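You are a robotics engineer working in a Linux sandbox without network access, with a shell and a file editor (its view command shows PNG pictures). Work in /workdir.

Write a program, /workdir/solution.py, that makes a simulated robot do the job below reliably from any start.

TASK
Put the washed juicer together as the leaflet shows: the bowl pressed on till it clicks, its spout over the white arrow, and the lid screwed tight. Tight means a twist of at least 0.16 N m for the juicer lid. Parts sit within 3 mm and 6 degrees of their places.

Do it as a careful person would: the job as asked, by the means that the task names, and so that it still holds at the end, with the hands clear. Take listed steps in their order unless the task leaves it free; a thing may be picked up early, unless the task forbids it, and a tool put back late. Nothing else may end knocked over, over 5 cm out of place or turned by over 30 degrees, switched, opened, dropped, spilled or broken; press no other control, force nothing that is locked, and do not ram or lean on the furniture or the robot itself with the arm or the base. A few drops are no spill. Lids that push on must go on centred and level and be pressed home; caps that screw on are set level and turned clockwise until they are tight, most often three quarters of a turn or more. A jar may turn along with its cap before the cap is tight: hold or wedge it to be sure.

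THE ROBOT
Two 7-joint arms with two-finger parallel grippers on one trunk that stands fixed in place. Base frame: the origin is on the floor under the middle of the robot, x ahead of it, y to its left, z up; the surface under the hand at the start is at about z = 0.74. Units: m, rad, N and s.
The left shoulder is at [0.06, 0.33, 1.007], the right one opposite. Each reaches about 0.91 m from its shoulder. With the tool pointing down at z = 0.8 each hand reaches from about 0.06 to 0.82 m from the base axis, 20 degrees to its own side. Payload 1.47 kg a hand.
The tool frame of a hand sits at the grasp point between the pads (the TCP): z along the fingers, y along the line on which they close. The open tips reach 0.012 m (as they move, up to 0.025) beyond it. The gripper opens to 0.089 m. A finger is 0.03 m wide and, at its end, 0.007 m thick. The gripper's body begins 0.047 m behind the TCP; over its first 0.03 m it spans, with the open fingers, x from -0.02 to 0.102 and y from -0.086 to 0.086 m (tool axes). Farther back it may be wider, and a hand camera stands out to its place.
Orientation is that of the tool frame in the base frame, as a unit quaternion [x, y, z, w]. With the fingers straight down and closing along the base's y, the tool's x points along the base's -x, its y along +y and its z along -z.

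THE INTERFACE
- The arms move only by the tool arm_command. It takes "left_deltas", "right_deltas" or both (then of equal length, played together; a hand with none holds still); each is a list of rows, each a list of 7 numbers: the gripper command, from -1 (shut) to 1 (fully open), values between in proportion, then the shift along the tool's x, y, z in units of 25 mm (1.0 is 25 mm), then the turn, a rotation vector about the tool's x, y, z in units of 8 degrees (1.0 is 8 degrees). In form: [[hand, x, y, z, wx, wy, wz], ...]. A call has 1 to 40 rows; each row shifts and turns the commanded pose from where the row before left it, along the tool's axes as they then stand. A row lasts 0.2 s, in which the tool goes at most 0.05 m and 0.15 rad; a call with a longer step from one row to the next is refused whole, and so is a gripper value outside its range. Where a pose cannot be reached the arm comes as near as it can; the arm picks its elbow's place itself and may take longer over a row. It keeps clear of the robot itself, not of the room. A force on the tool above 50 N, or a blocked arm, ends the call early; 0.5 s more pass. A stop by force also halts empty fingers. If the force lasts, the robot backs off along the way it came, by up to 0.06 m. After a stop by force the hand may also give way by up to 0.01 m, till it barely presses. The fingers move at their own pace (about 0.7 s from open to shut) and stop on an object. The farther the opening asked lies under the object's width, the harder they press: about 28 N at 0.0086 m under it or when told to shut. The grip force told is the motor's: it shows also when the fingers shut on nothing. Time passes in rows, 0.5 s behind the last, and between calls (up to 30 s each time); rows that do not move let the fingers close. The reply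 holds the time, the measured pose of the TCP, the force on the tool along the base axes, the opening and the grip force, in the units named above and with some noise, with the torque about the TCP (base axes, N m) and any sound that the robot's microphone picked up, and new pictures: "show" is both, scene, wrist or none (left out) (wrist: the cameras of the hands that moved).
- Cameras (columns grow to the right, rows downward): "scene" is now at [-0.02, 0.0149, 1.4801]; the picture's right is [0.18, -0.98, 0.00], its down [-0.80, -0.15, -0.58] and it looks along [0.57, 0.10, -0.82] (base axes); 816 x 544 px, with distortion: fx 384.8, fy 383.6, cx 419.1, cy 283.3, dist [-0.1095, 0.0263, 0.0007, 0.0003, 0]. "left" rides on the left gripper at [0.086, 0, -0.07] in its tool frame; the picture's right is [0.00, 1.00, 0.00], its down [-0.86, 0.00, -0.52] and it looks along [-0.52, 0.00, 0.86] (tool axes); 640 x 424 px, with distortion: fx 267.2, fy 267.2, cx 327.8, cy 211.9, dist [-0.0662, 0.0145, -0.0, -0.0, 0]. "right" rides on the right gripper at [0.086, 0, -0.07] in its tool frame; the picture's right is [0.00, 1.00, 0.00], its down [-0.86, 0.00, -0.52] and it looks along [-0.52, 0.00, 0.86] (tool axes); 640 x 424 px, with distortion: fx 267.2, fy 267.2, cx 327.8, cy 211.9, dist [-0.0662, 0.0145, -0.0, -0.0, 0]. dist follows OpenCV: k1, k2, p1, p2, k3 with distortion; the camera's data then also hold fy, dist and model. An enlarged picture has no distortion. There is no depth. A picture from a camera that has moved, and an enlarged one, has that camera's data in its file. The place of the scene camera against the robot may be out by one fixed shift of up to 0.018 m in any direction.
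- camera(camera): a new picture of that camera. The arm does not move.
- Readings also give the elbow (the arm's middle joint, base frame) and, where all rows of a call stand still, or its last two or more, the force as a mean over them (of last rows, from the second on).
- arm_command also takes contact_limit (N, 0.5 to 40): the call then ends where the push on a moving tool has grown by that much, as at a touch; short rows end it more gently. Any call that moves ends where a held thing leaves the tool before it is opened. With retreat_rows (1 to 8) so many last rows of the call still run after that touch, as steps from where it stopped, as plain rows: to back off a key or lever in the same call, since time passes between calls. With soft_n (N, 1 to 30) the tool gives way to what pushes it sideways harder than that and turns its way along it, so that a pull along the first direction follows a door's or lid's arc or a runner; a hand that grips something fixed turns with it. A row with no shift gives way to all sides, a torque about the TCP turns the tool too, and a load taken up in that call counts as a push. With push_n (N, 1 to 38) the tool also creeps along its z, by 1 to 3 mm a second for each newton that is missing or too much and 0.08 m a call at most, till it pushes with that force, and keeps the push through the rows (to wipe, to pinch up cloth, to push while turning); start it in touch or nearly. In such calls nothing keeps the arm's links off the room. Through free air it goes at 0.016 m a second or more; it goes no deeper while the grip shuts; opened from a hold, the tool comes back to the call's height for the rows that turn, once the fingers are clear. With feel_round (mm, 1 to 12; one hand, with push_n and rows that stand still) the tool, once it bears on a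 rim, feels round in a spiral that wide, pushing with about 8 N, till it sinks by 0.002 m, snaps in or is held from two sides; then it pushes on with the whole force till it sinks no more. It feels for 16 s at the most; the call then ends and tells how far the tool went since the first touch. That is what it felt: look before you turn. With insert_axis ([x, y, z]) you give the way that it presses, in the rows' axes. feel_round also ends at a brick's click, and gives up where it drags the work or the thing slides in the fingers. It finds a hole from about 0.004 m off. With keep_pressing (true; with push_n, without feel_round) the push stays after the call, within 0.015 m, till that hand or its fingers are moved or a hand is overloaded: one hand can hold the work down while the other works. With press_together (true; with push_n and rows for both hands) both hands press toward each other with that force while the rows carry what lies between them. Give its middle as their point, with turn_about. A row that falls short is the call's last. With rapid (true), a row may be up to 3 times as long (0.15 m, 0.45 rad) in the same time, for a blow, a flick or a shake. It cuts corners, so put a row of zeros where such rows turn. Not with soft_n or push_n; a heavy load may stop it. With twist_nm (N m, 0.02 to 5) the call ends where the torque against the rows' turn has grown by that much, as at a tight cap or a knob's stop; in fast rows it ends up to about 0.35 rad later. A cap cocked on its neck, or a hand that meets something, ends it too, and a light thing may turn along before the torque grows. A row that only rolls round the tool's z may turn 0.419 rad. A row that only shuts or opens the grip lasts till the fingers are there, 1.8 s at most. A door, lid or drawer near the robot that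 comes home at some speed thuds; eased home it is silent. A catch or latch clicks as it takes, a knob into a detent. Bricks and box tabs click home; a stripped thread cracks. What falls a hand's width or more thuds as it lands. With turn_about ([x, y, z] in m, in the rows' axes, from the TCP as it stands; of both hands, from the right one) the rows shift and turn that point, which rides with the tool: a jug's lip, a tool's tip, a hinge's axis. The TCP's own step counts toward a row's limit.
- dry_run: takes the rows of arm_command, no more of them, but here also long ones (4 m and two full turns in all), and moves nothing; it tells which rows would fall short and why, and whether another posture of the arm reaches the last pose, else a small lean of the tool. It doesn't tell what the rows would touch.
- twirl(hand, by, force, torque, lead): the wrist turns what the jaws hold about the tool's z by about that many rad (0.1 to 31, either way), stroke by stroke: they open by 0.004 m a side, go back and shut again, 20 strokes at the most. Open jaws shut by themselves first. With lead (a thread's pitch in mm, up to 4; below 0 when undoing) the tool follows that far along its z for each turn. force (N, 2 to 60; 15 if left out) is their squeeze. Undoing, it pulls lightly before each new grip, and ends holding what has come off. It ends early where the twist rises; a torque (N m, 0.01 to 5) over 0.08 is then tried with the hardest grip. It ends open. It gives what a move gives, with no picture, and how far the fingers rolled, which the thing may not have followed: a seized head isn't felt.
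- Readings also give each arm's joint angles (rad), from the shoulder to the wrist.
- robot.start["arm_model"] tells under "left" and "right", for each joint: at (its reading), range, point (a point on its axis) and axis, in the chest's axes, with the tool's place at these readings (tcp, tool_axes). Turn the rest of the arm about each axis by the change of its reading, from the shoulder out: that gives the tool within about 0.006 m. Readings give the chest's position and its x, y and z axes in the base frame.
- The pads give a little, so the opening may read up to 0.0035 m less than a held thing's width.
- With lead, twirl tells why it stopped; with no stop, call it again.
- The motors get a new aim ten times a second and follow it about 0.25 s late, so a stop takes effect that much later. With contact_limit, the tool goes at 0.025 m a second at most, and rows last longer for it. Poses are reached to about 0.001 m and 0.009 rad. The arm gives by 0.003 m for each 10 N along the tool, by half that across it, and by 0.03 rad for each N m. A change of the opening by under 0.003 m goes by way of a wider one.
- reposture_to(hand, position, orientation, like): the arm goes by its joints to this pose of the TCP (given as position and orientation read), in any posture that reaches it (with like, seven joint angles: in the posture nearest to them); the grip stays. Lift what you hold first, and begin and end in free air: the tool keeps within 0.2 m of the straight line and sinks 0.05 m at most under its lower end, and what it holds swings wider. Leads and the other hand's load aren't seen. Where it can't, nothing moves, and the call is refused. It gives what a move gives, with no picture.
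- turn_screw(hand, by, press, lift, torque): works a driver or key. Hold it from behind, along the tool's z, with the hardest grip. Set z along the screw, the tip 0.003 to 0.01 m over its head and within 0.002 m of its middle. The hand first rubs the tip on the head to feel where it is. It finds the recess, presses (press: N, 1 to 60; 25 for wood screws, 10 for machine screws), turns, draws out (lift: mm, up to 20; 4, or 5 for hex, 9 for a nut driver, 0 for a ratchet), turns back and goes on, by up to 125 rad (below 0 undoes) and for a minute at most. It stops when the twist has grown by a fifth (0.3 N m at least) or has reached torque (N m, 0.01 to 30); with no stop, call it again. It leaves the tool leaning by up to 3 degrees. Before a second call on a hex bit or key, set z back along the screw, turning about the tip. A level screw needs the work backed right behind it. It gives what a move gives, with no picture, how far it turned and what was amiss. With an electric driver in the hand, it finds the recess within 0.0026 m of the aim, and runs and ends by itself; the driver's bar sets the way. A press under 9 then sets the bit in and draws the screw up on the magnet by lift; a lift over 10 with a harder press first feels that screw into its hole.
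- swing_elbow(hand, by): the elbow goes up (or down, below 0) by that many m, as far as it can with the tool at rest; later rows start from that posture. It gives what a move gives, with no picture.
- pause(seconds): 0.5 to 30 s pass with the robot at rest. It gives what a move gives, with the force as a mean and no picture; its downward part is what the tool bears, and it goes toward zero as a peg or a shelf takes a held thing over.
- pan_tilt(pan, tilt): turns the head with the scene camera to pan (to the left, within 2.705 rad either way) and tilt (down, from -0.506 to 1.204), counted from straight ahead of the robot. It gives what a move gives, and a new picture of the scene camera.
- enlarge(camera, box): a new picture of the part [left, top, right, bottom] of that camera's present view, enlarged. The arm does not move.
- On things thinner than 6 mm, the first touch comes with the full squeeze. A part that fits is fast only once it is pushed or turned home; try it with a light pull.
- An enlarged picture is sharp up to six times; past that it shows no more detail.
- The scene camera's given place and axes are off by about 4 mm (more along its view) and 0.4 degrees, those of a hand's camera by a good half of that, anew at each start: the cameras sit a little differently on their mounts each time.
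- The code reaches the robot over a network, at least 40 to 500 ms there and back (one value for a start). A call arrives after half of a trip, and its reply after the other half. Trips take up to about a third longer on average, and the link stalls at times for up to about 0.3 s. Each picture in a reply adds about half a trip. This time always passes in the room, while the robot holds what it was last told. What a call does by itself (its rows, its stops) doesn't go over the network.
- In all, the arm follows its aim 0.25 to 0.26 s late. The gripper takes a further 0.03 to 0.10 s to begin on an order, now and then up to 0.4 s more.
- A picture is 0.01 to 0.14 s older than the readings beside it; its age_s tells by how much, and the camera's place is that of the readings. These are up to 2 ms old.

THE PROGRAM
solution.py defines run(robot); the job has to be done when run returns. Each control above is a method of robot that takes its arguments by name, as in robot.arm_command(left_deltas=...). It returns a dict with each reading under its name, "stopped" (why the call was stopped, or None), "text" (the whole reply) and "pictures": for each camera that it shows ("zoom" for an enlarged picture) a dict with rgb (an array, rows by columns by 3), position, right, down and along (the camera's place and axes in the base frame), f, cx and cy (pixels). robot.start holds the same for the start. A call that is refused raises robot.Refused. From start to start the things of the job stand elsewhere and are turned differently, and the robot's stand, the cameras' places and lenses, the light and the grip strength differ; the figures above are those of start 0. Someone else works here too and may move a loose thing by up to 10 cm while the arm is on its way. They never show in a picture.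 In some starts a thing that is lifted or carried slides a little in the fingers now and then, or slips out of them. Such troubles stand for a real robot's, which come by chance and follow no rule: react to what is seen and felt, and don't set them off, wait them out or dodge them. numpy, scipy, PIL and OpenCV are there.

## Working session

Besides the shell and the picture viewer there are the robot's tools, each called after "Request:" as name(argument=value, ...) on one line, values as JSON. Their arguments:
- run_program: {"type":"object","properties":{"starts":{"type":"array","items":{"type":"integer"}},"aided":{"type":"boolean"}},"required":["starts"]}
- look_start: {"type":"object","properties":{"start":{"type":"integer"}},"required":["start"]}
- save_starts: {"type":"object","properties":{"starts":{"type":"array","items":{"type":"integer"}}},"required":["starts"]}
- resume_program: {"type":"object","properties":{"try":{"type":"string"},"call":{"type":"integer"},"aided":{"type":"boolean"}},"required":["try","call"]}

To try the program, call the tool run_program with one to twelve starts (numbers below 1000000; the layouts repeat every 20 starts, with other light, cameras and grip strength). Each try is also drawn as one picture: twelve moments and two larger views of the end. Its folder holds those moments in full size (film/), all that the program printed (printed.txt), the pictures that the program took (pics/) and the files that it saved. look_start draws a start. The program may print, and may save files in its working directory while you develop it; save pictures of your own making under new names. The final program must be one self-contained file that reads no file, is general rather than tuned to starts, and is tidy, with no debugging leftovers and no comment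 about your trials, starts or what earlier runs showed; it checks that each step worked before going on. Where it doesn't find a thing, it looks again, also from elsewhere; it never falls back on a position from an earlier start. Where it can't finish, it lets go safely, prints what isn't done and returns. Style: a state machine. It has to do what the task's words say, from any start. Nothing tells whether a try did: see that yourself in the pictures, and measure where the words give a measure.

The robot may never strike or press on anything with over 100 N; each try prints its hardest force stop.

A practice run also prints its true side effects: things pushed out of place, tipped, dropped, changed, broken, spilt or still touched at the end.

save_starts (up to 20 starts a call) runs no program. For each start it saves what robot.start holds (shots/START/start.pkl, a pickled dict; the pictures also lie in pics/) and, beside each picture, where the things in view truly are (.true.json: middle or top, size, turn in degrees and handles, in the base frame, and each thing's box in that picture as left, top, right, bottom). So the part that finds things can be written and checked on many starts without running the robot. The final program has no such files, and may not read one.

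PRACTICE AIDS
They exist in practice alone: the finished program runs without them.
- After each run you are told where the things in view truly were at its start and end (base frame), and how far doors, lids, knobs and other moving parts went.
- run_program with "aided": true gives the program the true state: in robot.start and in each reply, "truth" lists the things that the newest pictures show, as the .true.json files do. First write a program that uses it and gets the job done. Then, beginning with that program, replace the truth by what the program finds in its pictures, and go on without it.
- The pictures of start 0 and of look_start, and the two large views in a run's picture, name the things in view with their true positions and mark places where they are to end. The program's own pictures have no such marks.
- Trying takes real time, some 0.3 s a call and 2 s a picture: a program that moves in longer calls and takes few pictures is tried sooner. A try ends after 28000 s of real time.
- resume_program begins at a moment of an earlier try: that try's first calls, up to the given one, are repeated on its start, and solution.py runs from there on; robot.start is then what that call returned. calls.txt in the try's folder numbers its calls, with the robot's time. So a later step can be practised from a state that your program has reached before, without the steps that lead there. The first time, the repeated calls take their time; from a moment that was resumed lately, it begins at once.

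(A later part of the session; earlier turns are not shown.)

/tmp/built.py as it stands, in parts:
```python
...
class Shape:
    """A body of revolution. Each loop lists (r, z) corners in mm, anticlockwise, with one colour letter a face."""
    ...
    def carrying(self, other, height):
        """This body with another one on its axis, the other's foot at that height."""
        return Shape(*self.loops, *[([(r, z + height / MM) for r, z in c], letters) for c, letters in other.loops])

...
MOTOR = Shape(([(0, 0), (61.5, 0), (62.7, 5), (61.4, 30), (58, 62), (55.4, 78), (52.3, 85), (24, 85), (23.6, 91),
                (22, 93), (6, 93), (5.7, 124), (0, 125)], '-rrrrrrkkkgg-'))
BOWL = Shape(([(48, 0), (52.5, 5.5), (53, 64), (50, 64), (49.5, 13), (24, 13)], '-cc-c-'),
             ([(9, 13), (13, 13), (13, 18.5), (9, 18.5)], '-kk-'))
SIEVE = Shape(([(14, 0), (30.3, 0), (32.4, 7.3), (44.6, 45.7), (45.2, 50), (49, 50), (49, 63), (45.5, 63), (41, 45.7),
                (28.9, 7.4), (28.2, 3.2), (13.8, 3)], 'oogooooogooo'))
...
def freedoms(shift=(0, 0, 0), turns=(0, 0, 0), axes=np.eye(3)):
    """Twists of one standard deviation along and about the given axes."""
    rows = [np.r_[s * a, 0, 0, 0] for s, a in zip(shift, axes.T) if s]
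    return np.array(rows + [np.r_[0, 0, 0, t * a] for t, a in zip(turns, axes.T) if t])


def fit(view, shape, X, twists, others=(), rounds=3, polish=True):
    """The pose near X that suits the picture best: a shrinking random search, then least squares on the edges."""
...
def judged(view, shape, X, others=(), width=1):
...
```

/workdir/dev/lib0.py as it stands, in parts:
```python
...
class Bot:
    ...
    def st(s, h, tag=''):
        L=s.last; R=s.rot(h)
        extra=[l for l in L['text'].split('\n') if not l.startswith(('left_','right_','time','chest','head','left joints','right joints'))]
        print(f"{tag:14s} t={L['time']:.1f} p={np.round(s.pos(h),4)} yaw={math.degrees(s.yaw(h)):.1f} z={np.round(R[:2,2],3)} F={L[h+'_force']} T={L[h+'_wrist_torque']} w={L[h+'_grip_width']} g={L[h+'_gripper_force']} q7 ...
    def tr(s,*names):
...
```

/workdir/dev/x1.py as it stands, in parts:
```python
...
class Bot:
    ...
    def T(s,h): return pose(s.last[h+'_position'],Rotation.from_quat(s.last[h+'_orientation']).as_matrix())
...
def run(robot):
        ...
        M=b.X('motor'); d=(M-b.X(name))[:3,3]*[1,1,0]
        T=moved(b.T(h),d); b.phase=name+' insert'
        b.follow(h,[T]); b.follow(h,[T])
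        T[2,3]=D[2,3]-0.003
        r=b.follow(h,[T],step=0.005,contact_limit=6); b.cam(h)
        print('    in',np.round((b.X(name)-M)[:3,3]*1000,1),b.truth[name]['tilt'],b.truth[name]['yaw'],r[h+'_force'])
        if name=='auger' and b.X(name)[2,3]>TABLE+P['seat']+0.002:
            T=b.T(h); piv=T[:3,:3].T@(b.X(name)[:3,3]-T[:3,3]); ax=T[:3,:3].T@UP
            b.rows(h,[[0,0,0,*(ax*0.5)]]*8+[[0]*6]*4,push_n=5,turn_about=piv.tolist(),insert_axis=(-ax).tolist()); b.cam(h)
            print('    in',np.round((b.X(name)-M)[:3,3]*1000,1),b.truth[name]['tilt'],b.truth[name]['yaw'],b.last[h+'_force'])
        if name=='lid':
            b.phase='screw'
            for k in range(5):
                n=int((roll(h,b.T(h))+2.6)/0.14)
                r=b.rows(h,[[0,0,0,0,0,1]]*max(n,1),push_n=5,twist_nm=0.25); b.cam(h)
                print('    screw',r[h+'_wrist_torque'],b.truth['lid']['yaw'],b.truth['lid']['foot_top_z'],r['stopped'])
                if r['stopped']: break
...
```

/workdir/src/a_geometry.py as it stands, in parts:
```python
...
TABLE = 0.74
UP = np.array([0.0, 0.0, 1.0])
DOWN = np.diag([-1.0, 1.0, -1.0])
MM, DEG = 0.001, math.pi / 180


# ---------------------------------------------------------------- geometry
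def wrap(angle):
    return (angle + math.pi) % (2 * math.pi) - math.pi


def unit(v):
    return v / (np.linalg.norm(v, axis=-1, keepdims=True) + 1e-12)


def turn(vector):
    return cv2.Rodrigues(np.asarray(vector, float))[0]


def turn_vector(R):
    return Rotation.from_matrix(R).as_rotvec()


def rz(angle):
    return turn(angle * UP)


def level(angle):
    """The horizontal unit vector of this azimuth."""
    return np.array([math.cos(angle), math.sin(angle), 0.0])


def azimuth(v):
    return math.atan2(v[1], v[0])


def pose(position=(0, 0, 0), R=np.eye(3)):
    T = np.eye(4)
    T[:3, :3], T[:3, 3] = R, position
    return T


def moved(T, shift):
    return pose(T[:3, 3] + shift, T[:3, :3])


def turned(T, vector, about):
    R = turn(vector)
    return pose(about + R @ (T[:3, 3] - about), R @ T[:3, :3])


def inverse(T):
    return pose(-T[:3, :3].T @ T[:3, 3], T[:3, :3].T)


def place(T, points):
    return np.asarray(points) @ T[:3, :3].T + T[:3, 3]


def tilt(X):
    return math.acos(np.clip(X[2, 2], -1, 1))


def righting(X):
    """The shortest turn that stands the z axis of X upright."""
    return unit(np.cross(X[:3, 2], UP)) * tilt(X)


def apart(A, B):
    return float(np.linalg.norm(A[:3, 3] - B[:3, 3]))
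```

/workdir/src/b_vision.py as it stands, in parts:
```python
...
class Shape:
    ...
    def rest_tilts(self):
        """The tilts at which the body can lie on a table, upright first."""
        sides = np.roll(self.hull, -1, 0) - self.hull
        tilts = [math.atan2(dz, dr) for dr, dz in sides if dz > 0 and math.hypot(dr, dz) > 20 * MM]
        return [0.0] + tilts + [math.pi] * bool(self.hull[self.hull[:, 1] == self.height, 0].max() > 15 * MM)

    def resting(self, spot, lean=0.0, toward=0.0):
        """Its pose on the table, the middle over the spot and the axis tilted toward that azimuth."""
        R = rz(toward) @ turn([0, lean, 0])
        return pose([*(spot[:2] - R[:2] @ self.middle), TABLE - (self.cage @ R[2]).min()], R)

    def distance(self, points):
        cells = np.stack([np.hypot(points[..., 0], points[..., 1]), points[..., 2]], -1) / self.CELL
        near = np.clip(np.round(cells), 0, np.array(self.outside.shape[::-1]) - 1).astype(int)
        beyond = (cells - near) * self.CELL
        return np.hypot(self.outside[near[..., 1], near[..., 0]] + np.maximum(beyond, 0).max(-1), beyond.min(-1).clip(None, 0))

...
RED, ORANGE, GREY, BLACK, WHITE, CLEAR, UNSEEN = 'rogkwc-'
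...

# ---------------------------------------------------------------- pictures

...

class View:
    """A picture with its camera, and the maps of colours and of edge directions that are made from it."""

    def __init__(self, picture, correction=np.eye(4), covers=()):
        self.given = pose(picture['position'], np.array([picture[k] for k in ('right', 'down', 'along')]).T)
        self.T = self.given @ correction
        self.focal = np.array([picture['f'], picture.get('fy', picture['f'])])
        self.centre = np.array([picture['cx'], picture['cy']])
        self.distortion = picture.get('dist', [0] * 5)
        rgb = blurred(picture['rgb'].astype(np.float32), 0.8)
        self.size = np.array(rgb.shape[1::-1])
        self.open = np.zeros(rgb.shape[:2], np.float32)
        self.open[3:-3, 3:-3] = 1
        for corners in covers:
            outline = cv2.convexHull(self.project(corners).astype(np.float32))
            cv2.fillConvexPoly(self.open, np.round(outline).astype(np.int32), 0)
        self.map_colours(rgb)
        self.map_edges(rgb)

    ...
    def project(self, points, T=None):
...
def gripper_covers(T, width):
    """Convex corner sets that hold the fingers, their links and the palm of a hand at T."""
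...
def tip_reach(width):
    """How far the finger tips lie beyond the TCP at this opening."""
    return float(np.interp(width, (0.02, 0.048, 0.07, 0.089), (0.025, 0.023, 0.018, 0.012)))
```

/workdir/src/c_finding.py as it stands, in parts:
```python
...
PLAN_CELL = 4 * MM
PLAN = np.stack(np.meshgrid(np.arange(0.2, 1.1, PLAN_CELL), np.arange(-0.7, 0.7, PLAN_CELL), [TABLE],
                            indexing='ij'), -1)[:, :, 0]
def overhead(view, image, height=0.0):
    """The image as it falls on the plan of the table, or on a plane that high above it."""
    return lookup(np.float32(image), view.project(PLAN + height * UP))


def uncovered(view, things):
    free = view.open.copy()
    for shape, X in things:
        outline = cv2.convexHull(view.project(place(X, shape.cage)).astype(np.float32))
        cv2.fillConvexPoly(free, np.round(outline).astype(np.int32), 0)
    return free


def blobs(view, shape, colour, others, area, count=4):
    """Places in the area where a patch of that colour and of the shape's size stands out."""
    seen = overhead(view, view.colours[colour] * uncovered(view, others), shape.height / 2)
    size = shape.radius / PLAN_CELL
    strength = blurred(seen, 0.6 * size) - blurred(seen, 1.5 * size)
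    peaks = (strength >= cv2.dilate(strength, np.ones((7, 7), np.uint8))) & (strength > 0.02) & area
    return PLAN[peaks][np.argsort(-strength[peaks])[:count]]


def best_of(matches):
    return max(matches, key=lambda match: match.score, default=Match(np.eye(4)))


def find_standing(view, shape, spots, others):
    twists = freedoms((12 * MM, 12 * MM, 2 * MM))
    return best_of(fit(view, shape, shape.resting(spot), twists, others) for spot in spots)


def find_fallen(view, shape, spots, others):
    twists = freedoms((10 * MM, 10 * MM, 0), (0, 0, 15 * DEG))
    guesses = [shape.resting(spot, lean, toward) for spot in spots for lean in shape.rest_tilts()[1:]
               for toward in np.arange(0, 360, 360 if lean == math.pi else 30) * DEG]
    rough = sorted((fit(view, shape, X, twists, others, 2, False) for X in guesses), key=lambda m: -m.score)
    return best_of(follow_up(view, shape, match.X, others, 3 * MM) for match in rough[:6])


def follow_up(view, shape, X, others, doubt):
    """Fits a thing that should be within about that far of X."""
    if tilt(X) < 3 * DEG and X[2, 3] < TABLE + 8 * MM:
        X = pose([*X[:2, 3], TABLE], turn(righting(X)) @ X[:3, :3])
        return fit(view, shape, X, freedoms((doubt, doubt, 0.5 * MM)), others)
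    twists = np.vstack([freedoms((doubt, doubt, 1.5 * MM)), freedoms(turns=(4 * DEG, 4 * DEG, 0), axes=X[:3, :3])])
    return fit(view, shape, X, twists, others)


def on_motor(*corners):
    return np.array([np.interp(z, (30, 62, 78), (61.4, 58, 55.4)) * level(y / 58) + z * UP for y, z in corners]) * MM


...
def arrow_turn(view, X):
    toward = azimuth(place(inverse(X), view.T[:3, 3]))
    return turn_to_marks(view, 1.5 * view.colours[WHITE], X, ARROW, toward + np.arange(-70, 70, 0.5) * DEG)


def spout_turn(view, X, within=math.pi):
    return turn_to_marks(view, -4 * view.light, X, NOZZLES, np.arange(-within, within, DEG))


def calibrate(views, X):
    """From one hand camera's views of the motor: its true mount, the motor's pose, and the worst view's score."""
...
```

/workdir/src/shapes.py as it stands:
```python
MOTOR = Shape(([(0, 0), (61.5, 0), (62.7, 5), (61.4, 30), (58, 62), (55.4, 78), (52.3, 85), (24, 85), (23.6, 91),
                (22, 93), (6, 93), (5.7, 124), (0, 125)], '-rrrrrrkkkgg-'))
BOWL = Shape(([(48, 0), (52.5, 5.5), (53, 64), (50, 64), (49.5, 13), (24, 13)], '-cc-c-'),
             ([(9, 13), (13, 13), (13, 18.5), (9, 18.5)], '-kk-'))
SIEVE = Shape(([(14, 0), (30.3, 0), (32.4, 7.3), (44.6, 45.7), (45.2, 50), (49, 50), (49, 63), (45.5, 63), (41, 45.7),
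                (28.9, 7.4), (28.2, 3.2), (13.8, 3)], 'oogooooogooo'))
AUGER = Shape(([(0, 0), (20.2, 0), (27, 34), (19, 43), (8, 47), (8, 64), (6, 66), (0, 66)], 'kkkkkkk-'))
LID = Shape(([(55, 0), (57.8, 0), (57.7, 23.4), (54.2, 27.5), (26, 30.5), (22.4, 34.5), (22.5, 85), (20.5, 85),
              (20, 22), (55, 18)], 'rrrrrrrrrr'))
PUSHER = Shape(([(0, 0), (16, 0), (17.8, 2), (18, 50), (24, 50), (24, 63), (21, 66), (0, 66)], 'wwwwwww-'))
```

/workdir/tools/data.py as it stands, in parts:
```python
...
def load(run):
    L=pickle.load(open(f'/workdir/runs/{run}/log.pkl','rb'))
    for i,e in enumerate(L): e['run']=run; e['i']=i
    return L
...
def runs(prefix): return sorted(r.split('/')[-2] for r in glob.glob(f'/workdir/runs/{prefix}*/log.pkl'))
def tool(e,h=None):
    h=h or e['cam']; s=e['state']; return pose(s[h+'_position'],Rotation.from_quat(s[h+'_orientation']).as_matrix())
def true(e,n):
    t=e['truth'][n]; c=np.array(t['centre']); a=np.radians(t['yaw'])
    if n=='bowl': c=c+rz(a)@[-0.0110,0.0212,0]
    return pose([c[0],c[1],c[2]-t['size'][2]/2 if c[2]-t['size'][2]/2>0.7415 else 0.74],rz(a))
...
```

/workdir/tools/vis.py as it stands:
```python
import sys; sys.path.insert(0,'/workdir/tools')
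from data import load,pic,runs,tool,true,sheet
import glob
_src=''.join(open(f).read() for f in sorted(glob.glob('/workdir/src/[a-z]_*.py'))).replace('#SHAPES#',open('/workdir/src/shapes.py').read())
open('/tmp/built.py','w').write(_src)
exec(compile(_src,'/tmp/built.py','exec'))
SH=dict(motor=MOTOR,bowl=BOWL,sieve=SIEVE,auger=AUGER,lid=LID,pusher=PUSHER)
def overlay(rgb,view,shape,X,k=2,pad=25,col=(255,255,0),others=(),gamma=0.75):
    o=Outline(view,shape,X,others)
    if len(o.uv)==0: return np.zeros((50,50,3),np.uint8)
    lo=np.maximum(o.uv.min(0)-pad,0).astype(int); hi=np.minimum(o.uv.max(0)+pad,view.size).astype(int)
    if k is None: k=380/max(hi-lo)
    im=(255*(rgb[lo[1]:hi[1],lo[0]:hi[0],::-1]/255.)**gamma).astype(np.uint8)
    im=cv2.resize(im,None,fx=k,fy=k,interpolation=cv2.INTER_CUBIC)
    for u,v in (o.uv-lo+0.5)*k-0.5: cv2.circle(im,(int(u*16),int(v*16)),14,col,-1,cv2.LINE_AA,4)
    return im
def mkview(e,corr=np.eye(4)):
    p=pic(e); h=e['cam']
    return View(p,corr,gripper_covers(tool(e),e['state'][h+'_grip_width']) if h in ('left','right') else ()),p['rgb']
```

View /tmp/s.png

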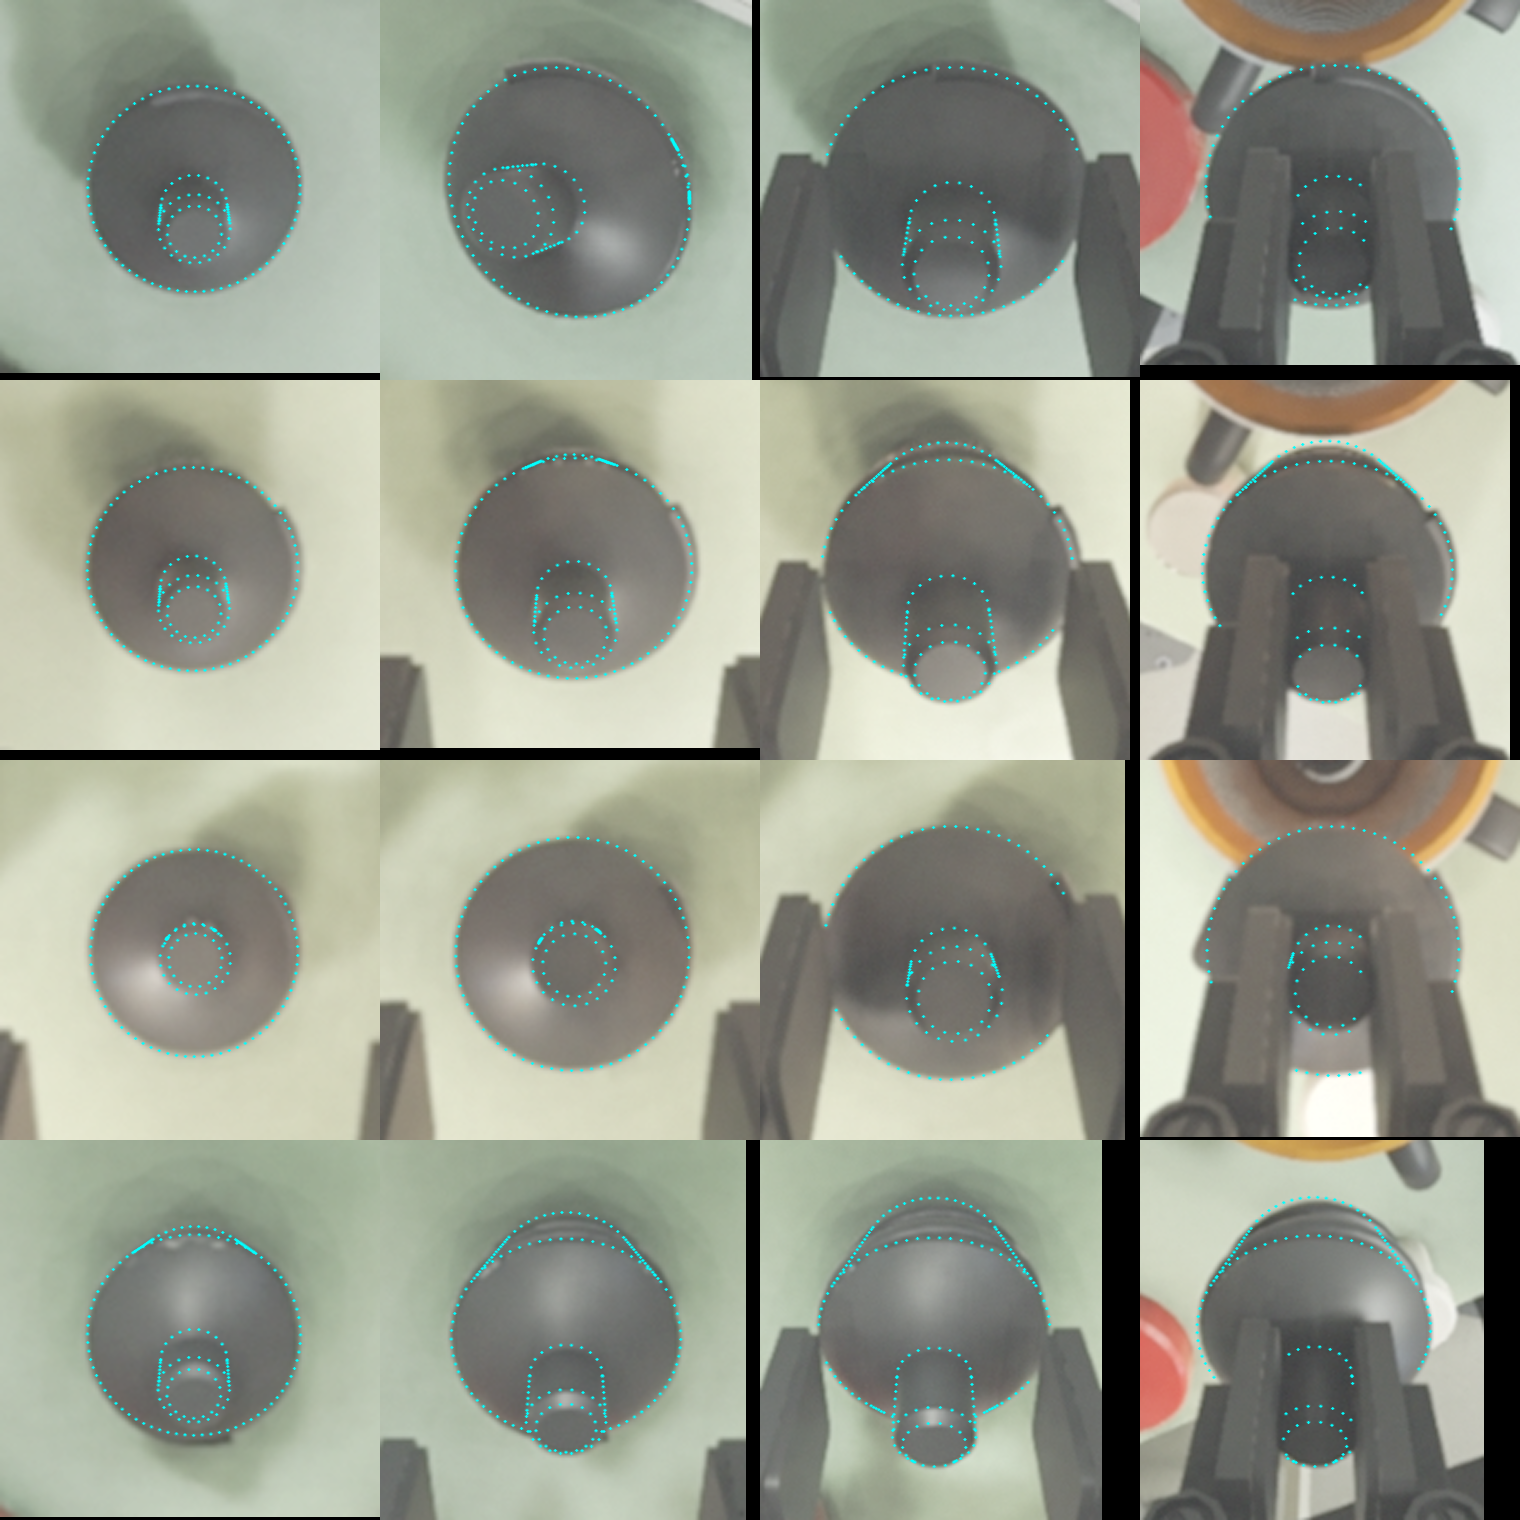

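View /tmp/s2.png

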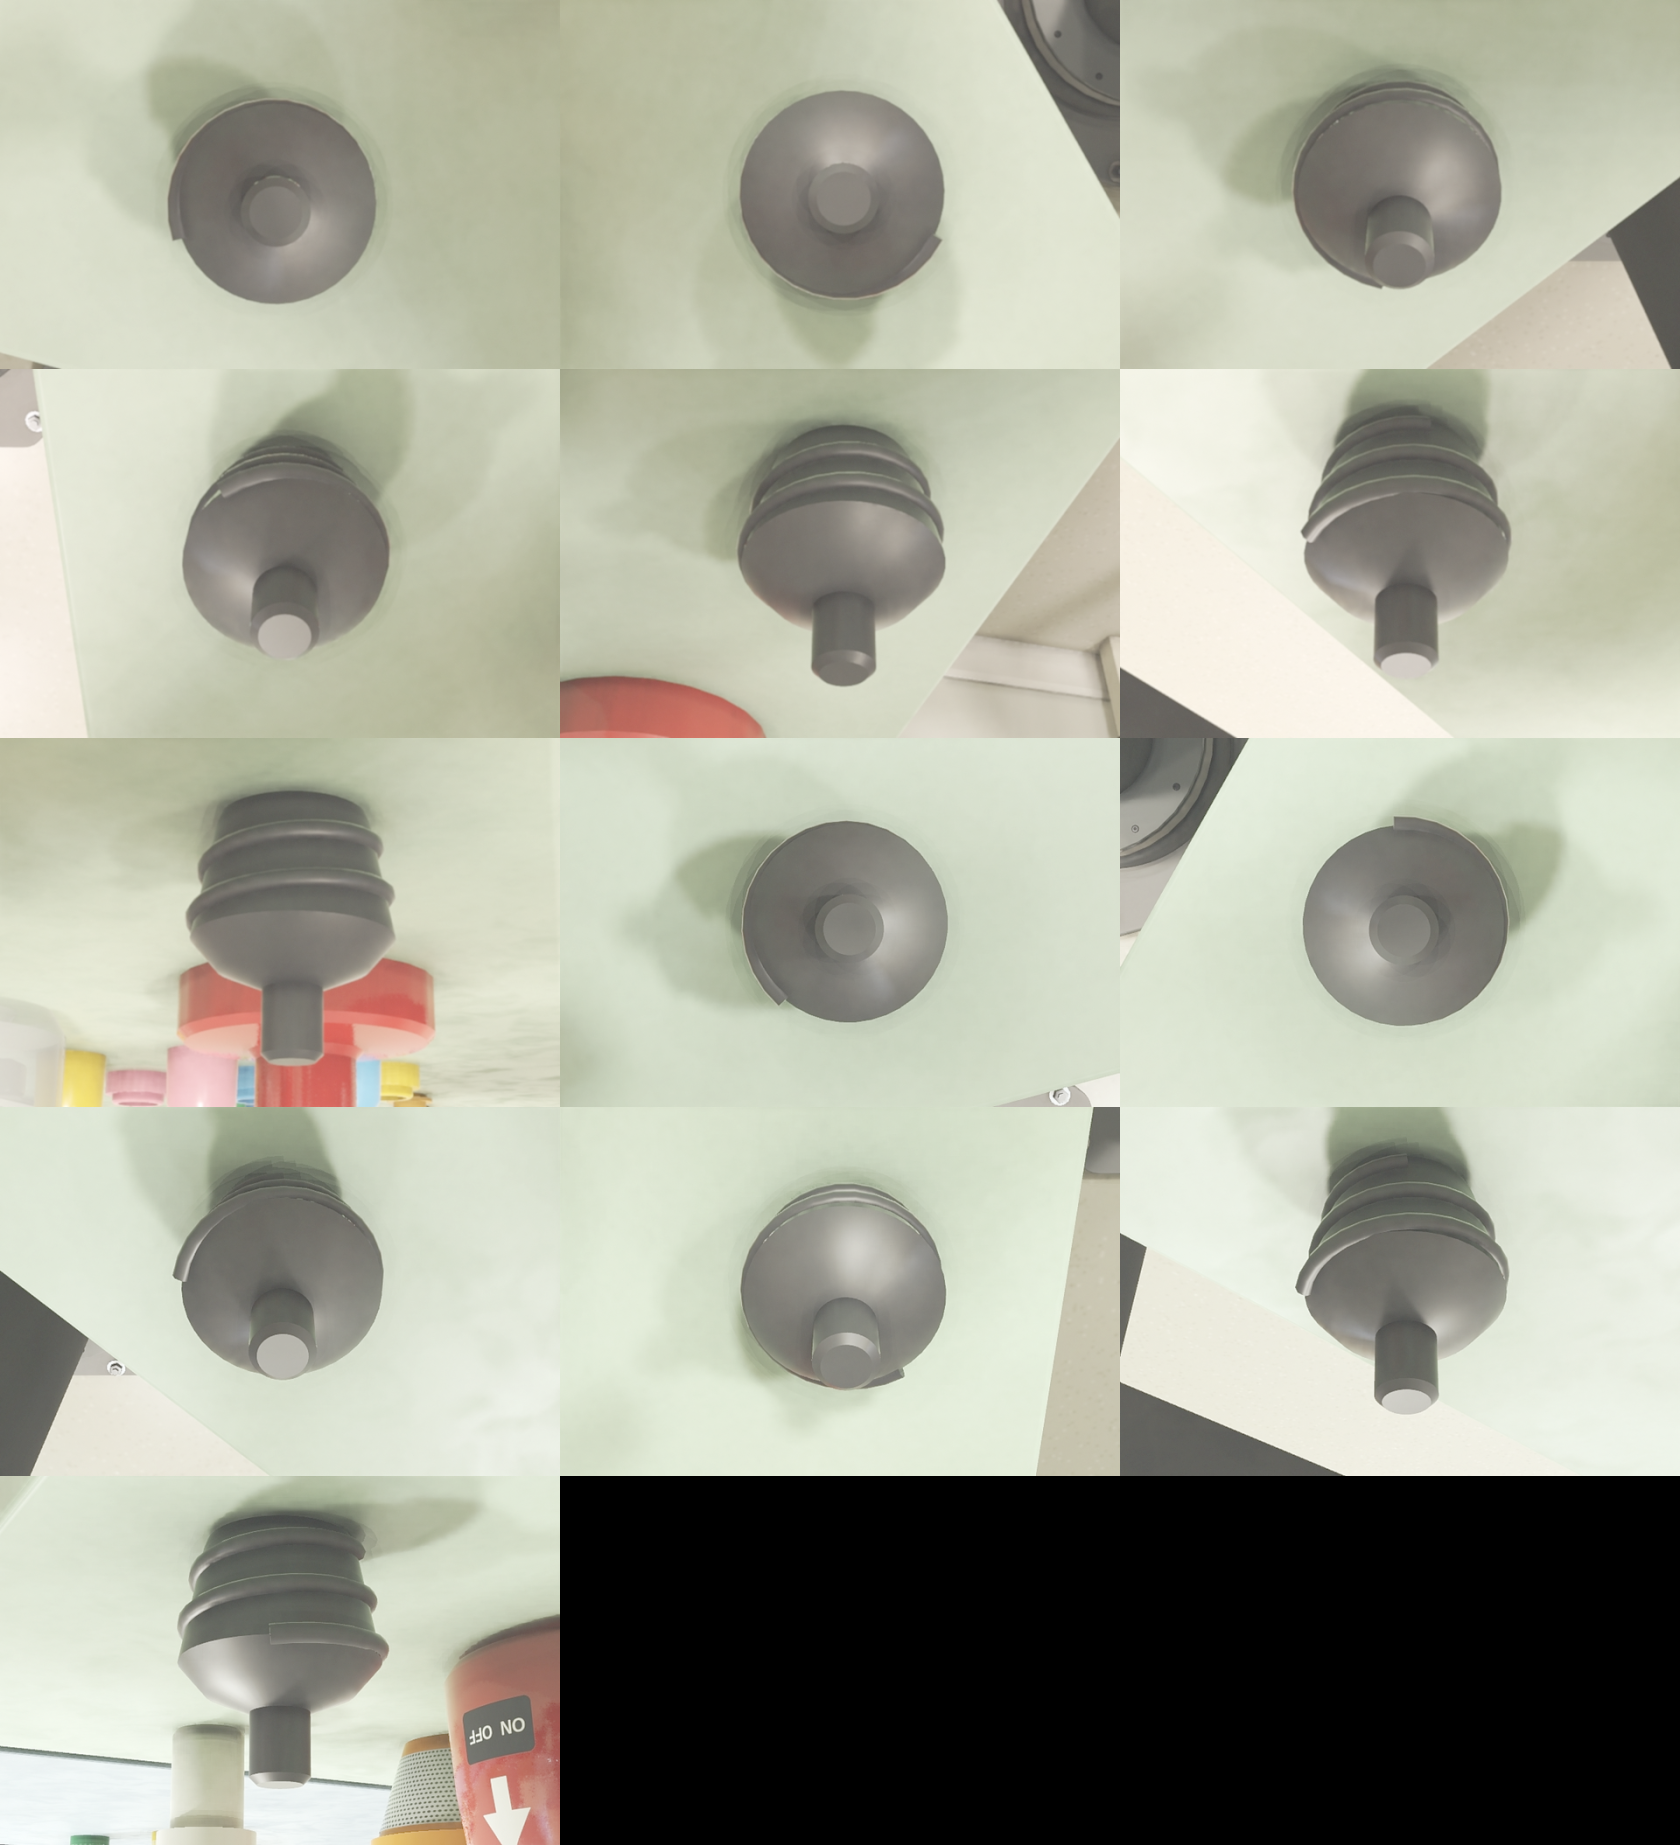

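```bash
cd /workdir; python3 - <<'E'
s=open('src/c_finding.py').read()
s=s.replace('''def on_motor(''','''def follow_in_hand(view, shape, X, T, doubt=1.0):
    """Fits a thing that the hand at T holds. It can slide between the pads and turn about them."""
    twists = doubt * freedoms((2 * MM, 0.4 * MM, 2 * MM), (1.2 * DEG, 2.5 * DEG, 0), T[:3, :3])
    twists[:, :3] += np.cross(twists[:, 3:], place(X, shape.middle) - place(T, PAD * UP))
    before, after = judged(view, shape, X), fit(view, shape, X, twists)
    return after if after.edges > 1.1 * before.edges else before


def on_motor(''')
open('src/c_finding.py','w').write(s)
a=open('src/a_geometry.py').read().replace("MM, DEG = 0.001, math.pi / 180\n","MM, DEG = 0.001, math.pi / 180\nPAD = 15 * MM\n")
open('src/a_geometry.py','w').write(a)
E
cat > /tmp/t8.py <<'E'
import sys; sys.path.insert(0,'/workdir/tools')
from vis import *
import pickle,time,collections
C=pickle.load(open('/workdir/tools/cams2.pkl','rb')); rng=np.random.default_rng(1); S=collections.defaultdict(list)
SEAT=dict(bowl=.085,sieve=.099,auger=.1045,lid=.140,pusher=.1745)
def stack(n):
    s=MOTOR
    for m in SEAT:
        if m==n: return s
        s=s.carrying(SH[m],SEAT[m])
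ST={n:stack(n) for n in SEAT}
np.set_printoptions(precision=1,suppress=True,linewidth=200)
for r in runs('016'):
    for e in load(r):
        n=e['name']; tag=e['tag']
        if tag not in('shut','beside','over') or 'juicer '+n not in e['seen']: continue
        v,rgb=mkview(e,C[r,e['cam']]); X=true(e,n); M=true(e,'motor'); T=tool(e)
        if tag=='shut': G=inverse(follow_up(v,SH[n],X,[(ST[n],M)],0.002).X)@T; continue
        X0=T@inverse(G); m=follow_in_hand(v,SH[n],X0,T); G=inverse(m.X)@T
        if tag=='beside': s=fit(v,ST[n],M,freedoms((0.002,0.002,0.0005)),[(SH[n],m.X)]); ds=(s.X-M)[:3,3]
        d=(place(m.X,SH[n].middle)-place(X,SH[n].middle)-ds)*1e3; d0=(place(X0,SH[n].middle)-place(X,SH[n].middle)-ds)*1e3
        S[n,tag].append([np.hypot(*d[:2]),np.hypot(*d0[:2]),d[2],tilt(m.X)/DEG-e['truth'][n]['tilt'],m.edges*10])
for k,A in S.items():
    A=np.array(A); print(k,'err',A[:,0],'unfit',A[:,1],'z',abs(A[:,2]).max().round(1),'tilt',abs(A[:,3]).max().round(1),'e',A[:,4].min().round(1))
E
python3 /tmp/t8.py
```

```text
('bowl', 'beside') err [0.7 0.9 1.2 1.8 0.5 0.2 1.1 0.8 0.7 1.1] unfit [1.8 1.7 2.1 2.2 0.8 0.3 1.9 2.1 0.9 1.4] z 5.7 tilt 2.4 e 1.9
('bowl', 'over') err [0.9 0.5 1.1 1.2 0.9 0.8 1.  0.7 0.6 1.3] unfit [0.9 0.5 1.1 1.8 0.9 0.7 1.1 0.6 0.6 0.5] z 1.2 tilt 1.8 e 2.9
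('sieve', 'beside') err [0.2 0.9 1.1 0.5 0.5 0.4 1.1 0.3 0.6] unfit [2.7 1.2 1.8 1.1 0.9 0.6 1.3 0.4 1. ] z 1.1 tilt 1.4 e 4.4
('sieve', 'over') err [0.4 0.4 0.9 0.6 0.2 0.6 0.7 0.8 0.6] unfit [0.7 0.7 0.4 0.3 0.2 0.2 1.  0.7 0.2] z 1.2 tilt 0.6 e 5.3
('auger', 'beside') err [1.6 2.4 0.1 2.2 2.7 2.4 0.7 1.7 2.5] unfit [1.  1.3 1.2 2.3 0.7 1.  0.7 0.6 1.8] z 3.9 tilt 2.3 e 2.8
('auger', 'over') err [2.3 2.8 0.4 4.  2.9 2.9 0.4 1.2 3.1] unfit [1.9 1.9 0.4 2.6 2.5 2.9 0.4 1.9 1.9] z 4.7 tilt 4.0 e 3.0
('lid', 'beside') err [0.9 0.2 1.2 1.3 0.5 0.5 0.8 1.5 0.4] unfit [1.  0.2 0.7 2.1 0.4 0.5 0.8 1.5 0.4] z 1.7 tilt 0.7 e 5.6
('lid', 'over') err [0.6 0.6 1.7 0.9 0.5 0.9 0.5 1.7 0.7] unfit [0.6 0.6 1.7 0.9 0.2 0.9 0.5 1.3 0.7] z 1.2 tilt 1.0 e 5.7
('pusher', 'beside') err [0.6 1.  1.4 1.6 1.  1.  1.7 1.2 0.7] unfit [0.1 0.7 1.6 1.5 1.5 1.  2.8 0.9 0.6] z 1.8 tilt 0.9 e 4.7
('pusher', 'over') err [0.7 0.6 0.7 1.  1.2 1.3 1.1 1.  1.3] unfit [0.7 0.9 0.5 1.3 1.  1.4 0.7 1.8 1.3] z 0.9 tilt 0.6 e 4.8
```

```bash
cd /workdir; cat > /tmp/t9.py <<'E'
import sys; sys.path.insert(0,'/workdir/tools')
from vis import *
import pickle
C=pickle.load(open('/workdir/tools/cams2.pkl','rb')); ST=MOTOR.carrying(BOWL,.085).carrying(SIEVE,.099)
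np.set_printoptions(precision=1,suppress=True,linewidth=200); D=[]
for r in runs('016'):
    for e in load(r):
        if e['name']=='auger' and e['tag'] in('shut','beside') and 'juicer auger' in e['seen']: D.append((e,mkview(e,C[r,e['cam']])[0]))
for prof in ([(20.2,0),(27,34),(19,43)],[(19.5,0),(22,5),(27.5,31),(26.5,34),(19,43)],[(19.5,0),(23,5),(28.3,30),(26.5,34),(19,43)],[(19.5,0),(23,5),(28.3,28),(27,34),(19,43)],[(20,0),(24,5),(29,30),(27,34),(19,43)]):
    p=[(0,0)]+prof+[(8,47),(8,64),(6,66),(0,66)]; A=Shape((p,'k'*(len(p)-1)+'-')); O=[]
    for e,v in D:
        X=true(e,'auger'); M=true(e,'motor'); T=tool(e)
        if e['tag']=='shut': G=inverse(follow_up(v,A,X,[(ST,M)],0.002).X)@T; continue
        X0=T@inverse(G); m=follow_in_hand(v,A,X0,T); b=judged(v,A,X0); ds=(fit(v,ST,M,freedoms((0.002,0.002,0.0005)),[(A,m.X)]).X-M)[:3,3]
        f=lambda Y:T[:3,:3].T@(place(Y,A.middle)-place(X,A.middle)-ds)*1e3
        O.append([*f(X0),*f(m.X),m.edges/b.edges,b.edges*10])
    O=np.array(O); print(prof); print(' x0',O[:,0],'x1',O[:,3],'z1',O[:,5],'\n ratio',O[:,6],'e',O[:,7])
E
python3 /tmp/t9.py
```

```text
[(20.2, 0), (27, 34), (19, 43)]
 x0 [ 0.6  1.5 -0.6  2.2 -1.6  0.3  0.5  0.6  1.5] x1 [1.9 3.  0.9 2.  2.  2.8 0.5 1.6 2.7] z1 [-1.1 -3.4 -1.8 -1.5 -4.1 -2.8  0.5 -0.3 -1. ] 
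 ratio [1.3 1.4 1.3 1.7 2.4 2.5 1.  1.3 1.1] e [3.1 3.3 3.1 1.8 1.2 1.6 3.4 3.4 3.4]
[(19.5, 0), (22, 5), (27.5, 31), (26.5, 34), (19, 43)]
 x0 [-0.3  0.1 -0.9  2.1 -1.1 -0.3  0.2 -0.7  0.7] x1 [0.9 1.4 0.5 2.2 2.5 1.2 0.2 0.5 1.7] z1 [-2.  -2.2 -1.9 -1.5 -4.9 -1.5  0.4 -2.2 -1. ] 
 ratio [1.3 1.4 1.2 1.9 3.4 2.5 1.  1.4 1.1] e [3.6 4.1 3.  2.2 1.2 2.1 3.6 4.1 3.8]
[(19.5, 0), (23, 5), (28.3, 30), (26.5, 34), (19, 43)]
 x0 [-1.2 -0.6 -1.3  0.8 -2.3 -0.7 -0.1 -1.6 -0. ] x1 [-0.8  0.2 -0.7  0.2  0.8 -0.2  0.1 -1.6  0. ] z1 [-0.8 -1.7 -0.9 -0.1 -3.7 -0.7  0.1 -0.2  0.4] 
 ratio [1.1 1.1 1.2 2.  3.6 1.4 1.2 1.  1.1] e [4.  4.6 3.  2.1 1.  3.1 2.5 5.2 4. ]
[(19.5, 0), (23, 5), (28.3, 28), (27, 34), (19, 43)]
 x0 [-1.3 -0.9 -1.2  0.8 -2.3 -0.8 -0.  -1.8 -0. ] x1 [-0.7 -0.9 -0.1  0.1  0.5 -0.7 -0.7 -1.8  0. ] z1 [-1.2 -0.9 -1.3  0.1 -2.9 -0.1  0.8 -0.2  0.3] 
 ratio [1.2 1.  1.3 2.2 3.7 1.5 1.3 1.  1.1] e [4.2 5.1 2.8 2.2 1.1 3.3 2.2 5.8 4.3]
[(20, 0), (24, 5), (29, 30), (27, 34), (19, 43)]
 x0 [-1.9 -1.3 -1.8 -0.3 -3.4 -1.4 -0.6 -2.4 -0.6] x1 [-2.3 -1.3 -1.7 -1.4 -1.2 -1.5 -0.3 -2.4 -1.6] z1 [ 0.6 -0.8  0.4  1.3 -2.9  0.1  0.7  0.   1.9] 
 ratio [1.3 1.  1.2 2.  4.  1.3 1.3 1.  1.7] e [3.2 4.8 3.  2.2 0.9 3.3 2.1 5.2 2.5]
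```

```bash
cd /workdir; python3 - <<'E'
s=open('src/shapes.py').read()
old=s[s.index("AUGER ="):s.index("LID =")]
s=s.replace(old,"""AUGER = Shape(([(0, 0), (19.5, 0), (22.7, 5), (28, 30), (26.5, 34), (19, 43), (8, 47), (8, 64), (6, 66), (0, 66)],
               'kkkkkkkkk-'))
""")
open('src/shapes.py','w').write(s)
s=open('src/c_finding.py').read()
s=s.replace("(1.2 * DEG, 2.5 * DEG, 0), T[:3, :3])","(2 * DEG, 3 * DEG, 0), T[:3, :3])")
s=s.replace("def blobs(view, shape, colour, others, area, count=4):","def blobs(view, shape, colour, others, area, count=7):")
s=s.replace('''def follow_up(''','''def find_on_top(view, shape, stack, motor, seat):
    """Looks for a thing that has come to lie in or on the stack."""
    guesses = [pose(motor[:3, 3] + height * UP) for height in (seat, seat + 8 * MM, seat + 18 * MM)]
    for lean in (20, 45, 70, 95):
        for toward in np.arange(0, 360, 45) * DEG:
            X = shape.resting(motor[:3, 3], lean * DEG, toward)
            while stack.distance(place(inverse(motor) @ X, shape.cage)).min() < MM or X[2, 3] < TABLE + seat:
                X = moved(X, 4 * MM * UP)
            guesses.append(X)
    others = [(stack, motor)]
    rough = sorted((fit(view, shape, X, tumbling(X, 8 * MM, 6 * MM, 9 * DEG), others, 3, False) for X in guesses),
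                   key=lambda m: -m.score)
    return best_of(follow_up(view, shape, X, others, 3 * MM) for X in guesses[:3] + [m.X for m in rough[:5]])


def tumbling(X, sideways, upward, lean):
    return np.vstack([freedoms((sideways, sideways, upward)), freedoms(turns=(lean, lean, 0), axes=X[:3, :3])])


def follow_up(''')
old=s[s.index("    twists = np.vstack([freedoms((doubt, doubt, 1.5"):s.index("def follow_in_hand")]
s=s.replace(old,"    return fit(view, shape, X, tumbling(X, doubt, 2 * MM, 4 * DEG), others)\n\n\n")
open('src/c_finding.py','w').write(s)
E
cat > src/d_arms.py <<'E'
# ---------------------------------------------------------------- the arms

class Trouble(Exception):
    """A step did not work as it should."""


class Arm:
    REACH, ROLL = 0.6487, 2.7
    HOME = [-0.78, -0.2, 0.0, 2.0, 0.0, 1.36, 0.0]

    def __init__(self, robot, side):
        sign = 1 if side == 'left' else -1
        self.robot, self.side = robot, side
        self.shoulder = np.array([0.06, sign * 0.33, 1.007])
        self.rest = pose((0.36, sign * 0.62, 1.06), rz(math.pi + sign * 0.77) @ DOWN)
        self.command, self.holding, self.parked, self.correction = 1.0, None, False, None
        self.note(robot.start)
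        self.mount = inverse(self.T) @ View(robot.start['pictures'][side]).given

    def note(self, reply):
        self.T = pose(reply[f'{self.side}_position'], Rotation.from_quat(reply[f'{self.side}_orientation']).as_matrix())
        self.width = reply[f'{self.side}_grip_width']
        self.force, self.torque = (np.array(reply[f'{self.side}_{name}']) for name in ('force', 'wrist_torque'))
        self.heard = ' '.join(line for line in reply['text'].splitlines() if line.startswith('heard'))

    # The next four methods take one pose or an array of poses.

    def wrist(self, T):
        z = T[..., :3, 2]
        flange = T[..., :3, 3] - 0.247 * z
        inward = self.shoulder - flange
        return flange + 0.076 * unit(inward - (inward * z).sum(-1, keepdims=True) * z)

    def spare(self, T):
        """How much reach is left."""
        return self.REACH - np.linalg.norm(self.wrist(T) - self.shoulder, axis=-1)

    def bearing(self, T):
        out = T[..., :3, 3] - 0.247 * T[..., :3, 2] - self.shoulder
        return np.arctan2(out[..., 1], out[..., 0])

    def roll(self, T):
        """How far the last joint is turned from its middle."""
        return wrap(heading(T) - self.bearing(T) - math.pi)

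    def within_reach(self, T):
        for _ in range(20):
            if self.spare(T) > 5.5 * MM:
                break
            T = moved(T, (self.spare(T) - 6 * MM) * level(self.bearing(T)))
        return T

    def route(self, A, B, height):
        """Poses from A up to that height, across and down to B, turning the way round that the last joint allows."""
        height = max(height, min(A[2, 3], B[2, 3]))
        corners = [A, *(moved(T, max(0, height - T[2, 3]) * UP) for T in (A, B)), B]
        path = []
        for U, V in zip(corners, corners[1:]):
            shift, swing = V[:3, 3] - U[:3, 3], self.roll(V) + self.bearing(V) - self.roll(U) - self.bearing(U)
            first, last = (rz(-heading(T)) @ T[:3, :3] for T in (U, V))
            lean = turn_vector(last @ first.T)
            steps = math.ceil(max(np.linalg.norm(shift) / 0.03, (abs(swing) + np.linalg.norm(lean)) / 0.14) - 1e-6)
            path += [self.within_reach(pose(U[:3, 3] + t * shift, rz(heading(U) + t * swing) @ turn(t * lean) @ first))
                     for t in np.linspace(0, 1, steps + 1)[1:]]
        return path or [B]

    def rows_along(self, path, stride, swing):
        rows = []
        for A, B in zip([self.T, *path], path):
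            step = inverse(A) @ B
            shift, spin = step[:3, 3], turn_vector(step[:3, :3])
            count = max(1, math.ceil(max(np.linalg.norm(shift) / stride, np.linalg.norm(spin) / swing)))
            rows += [[*turn(-spin * i / count) @ shift / count / 0.025, *spin / count / (8 * DEG)] for i in range(count)]
        return rows

    def deltas(self, rows):
        return {f'{self.side}_deltas': [[self.command, *map(float, row)] for row in rows]}

    def can_follow(self, path):
        every = math.ceil(len(path) / 39)
        rows = self.rows_along(path[::-every][::-1], math.inf, math.inf)
        try:
            return 'fall short' not in self.robot.dry_run(**self.deltas(rows))['text']
        except self.robot.Refused:
            return False

    def play(self, rows, **options):
        """Plays the rows. Returns whether the touch or twist asked for in the options ended them."""
        self.parked = False
        for first in range(0, len(rows), 40):
            reply = self.robot.arm_command(**self.deltas(rows[first:first + 40]), **options)
            self.note(reply)
            stopped = reply['stopped'] or ''
            if self.holding and ('left the tool' in stopped or self.width < 0.4 * self.holding):
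                self.holding = None
                raise Trouble('the part slipped out of the fingers')
            if stopped and not options:
                raise Trouble(stopped)
            if stopped:
                return True
        return False

    def follow(self, path, stride=0.045):
        self.play(self.rows_along(path, stride, 0.145))
        if apart(self.T, path[-1]) > 0.02 or self.T[:3, 0] @ path[-1][:3, 0] < math.cos(8 * DEG):
            raise Trouble('the arm fell short')

    def feel(self, T, force):
        """Goes slowly to the pose; returns whether something touched was in the way."""
        return self.play(self.rows_along([T], 4 * MM, 0.04), contact_limit=force)

    def twist(self, angle, step, about, still=0, **options):
        """Turns about the vertical through that point."""
        axis, count = self.T[2, :3], max(1, math.ceil(abs(angle) / step))
        rows = [[0, 0, 0, *axis * angle / count / (8 * DEG)]] * count + [[0] * 6] * still
        if 'push_n' in options:
            options['insert_axis'] = (-axis).tolist()
        return self.play(rows, turn_about=place(inverse(self.T), about).tolist(), **options)

    def press(self, force, rows, **options):
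        self.play([[0] * 6] * rows, push_n=force, insert_axis=(-self.T[2, :3]).tolist(), **options)

    def room_to_turn(self, sign, about, roll):
        """How far it can turn that way about the vertical through the point, the last joint staying within roll."""
        for angle in np.arange(0, 2 * math.pi, 2 * DEG):
            T = turned(self.T, sign * (angle + 2 * DEG) * UP, about)
            if self.spare(T) < 3 * MM or sign * self.roll(T) > roll:
                return angle
        return 0.0

    def set_opening(self, width):
        """The fingers go to this opening during the next rows."""
        self.command = float(np.clip(width / 0.0445 - 1, -1, 1))

    def move_fingers(self, width):
        self.holding = None
        self.set_opening(width)
        self.play([[0] * 6])

    def park(self):
        if self.parked:
            return
        if self.T[2, 3] < 1.0 or self.T[0, 3] > 0.45 or tilt(self.T) < 175 * DEG:
            self.play(self.rows_along(self.route(self.T, self.rest, self.rest[2, 3]), 0.045, 0.145))
        self.note(self.robot.reposture_to(hand=self.side, position=self.rest[:3, 3].tolist(), like=self.HOME,
                                          orientation=Rotation.from_matrix(self.rest[:3, :3]).as_quat().tolist()))
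        self.parked = True

    def look(self):
        picture = self.robot.camera(camera=self.side)['pictures'][self.side]
        self.T = camera_pose(picture) @ inverse(self.mount)
        correction = np.eye(4) if self.correction is None else self.correction
        return View(picture, correction, gripper_covers(self.T, self.width))

    def spheres(self, T, width):
        """Centres and radii of spheres that hold the hand and the forearm, for an array of poses."""
        half, tip = width / 2, tip_reach(width)
        hand = [(0.086, 0, -0.07, 0.028), (0.06, 0, -0.105, 0.018), (0, 0, -0.15, 0.045), (0, 0, -0.19, 0.05),
                (0, 0, -0.24, 0.055)]
        for s in (-1, 1):
            hand += [(0, s * 0.025, -0.075, 0.03), (0, s * 0.015, -0.11, 0.04), (0, s * (0.05 + half / 2), -0.07, 0.016),
                     (0, s * (half + 0.026), -0.045, 0.018), (0, s * (half + 0.014), -0.02, 0.017)]
            hand += [(x, s * (half + out), z, r) for x in (-0.01, 0.01)
                     for out, z, r in ((0.004, tip - 0.005, 0.005), (0.007, tip - 0.022, 0.008))]
        hand, wrist = np.array(hand), self.wrist(T)[..., None, :]
        forearm = wrist + np.arange(0, 0.4, 0.12)[:, None] * (self.shoulder + 0.1 * UP - wrist)
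        return np.concatenate([place(T, hand[:, :3]), forearm], -2), np.r_[hand[:, 3], [0.06] * forearm.shape[-2]]


E
cat > src/e_planning.py <<'E'
# ---------------------------------------------------------------- the parts, and plans to move them

@dataclass(frozen=True)
class Grip:
    """A way to hold a part: across its axis, or by its wall at that radius. The tips reach down to lowest."""
    lowest: float
    width: float
    opening: float
    leans: tuple
    radius: float = 0.0

    def poses(self):
        """Each lean of the tool against the part's axis, with the tool's pose in the part's frame."""
        for lean in sorted({sign * degrees * DEG for degrees in self.leans for sign in (-1, 1)}):
            R = turn([0, lean, 0]) @ DOWN
            height = self.lowest + 9 * MM * max(math.cos(lean), 0) + 15 * MM * abs(math.sin(lean))
            for y in sorted({-self.radius, self.radius}):
                yield lean, pose(np.array([0, y, height]) - PAD * R[:, 2], R)


@dataclass(eq=False)
class Part:
    name: str
    shape: Shape
    colour: str
    edges: float                # the share of its outline that a clear picture shows
    seat: float = 0.0           # its foot's height over the table once it is in place
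    slack: float = 0.0          # how much higher it may stand before it is pressed or turned home
    steepest: float = 0.0       # the largest lean of the tool with which it can be put in
    rocks: float = 0.0          # the tilt from which it safely rocks back upright
    grips: tuple = ()           # the first one serves to put it in
    X: np.ndarray = None

    def shown(self, match, share=0.6):
        return match.edges > share * self.edges and match.colour > 0.15


def juicer_parts():
    """The loose parts in the leaflet's order."""
    steep = (45, 60, 75, 90)
    return [
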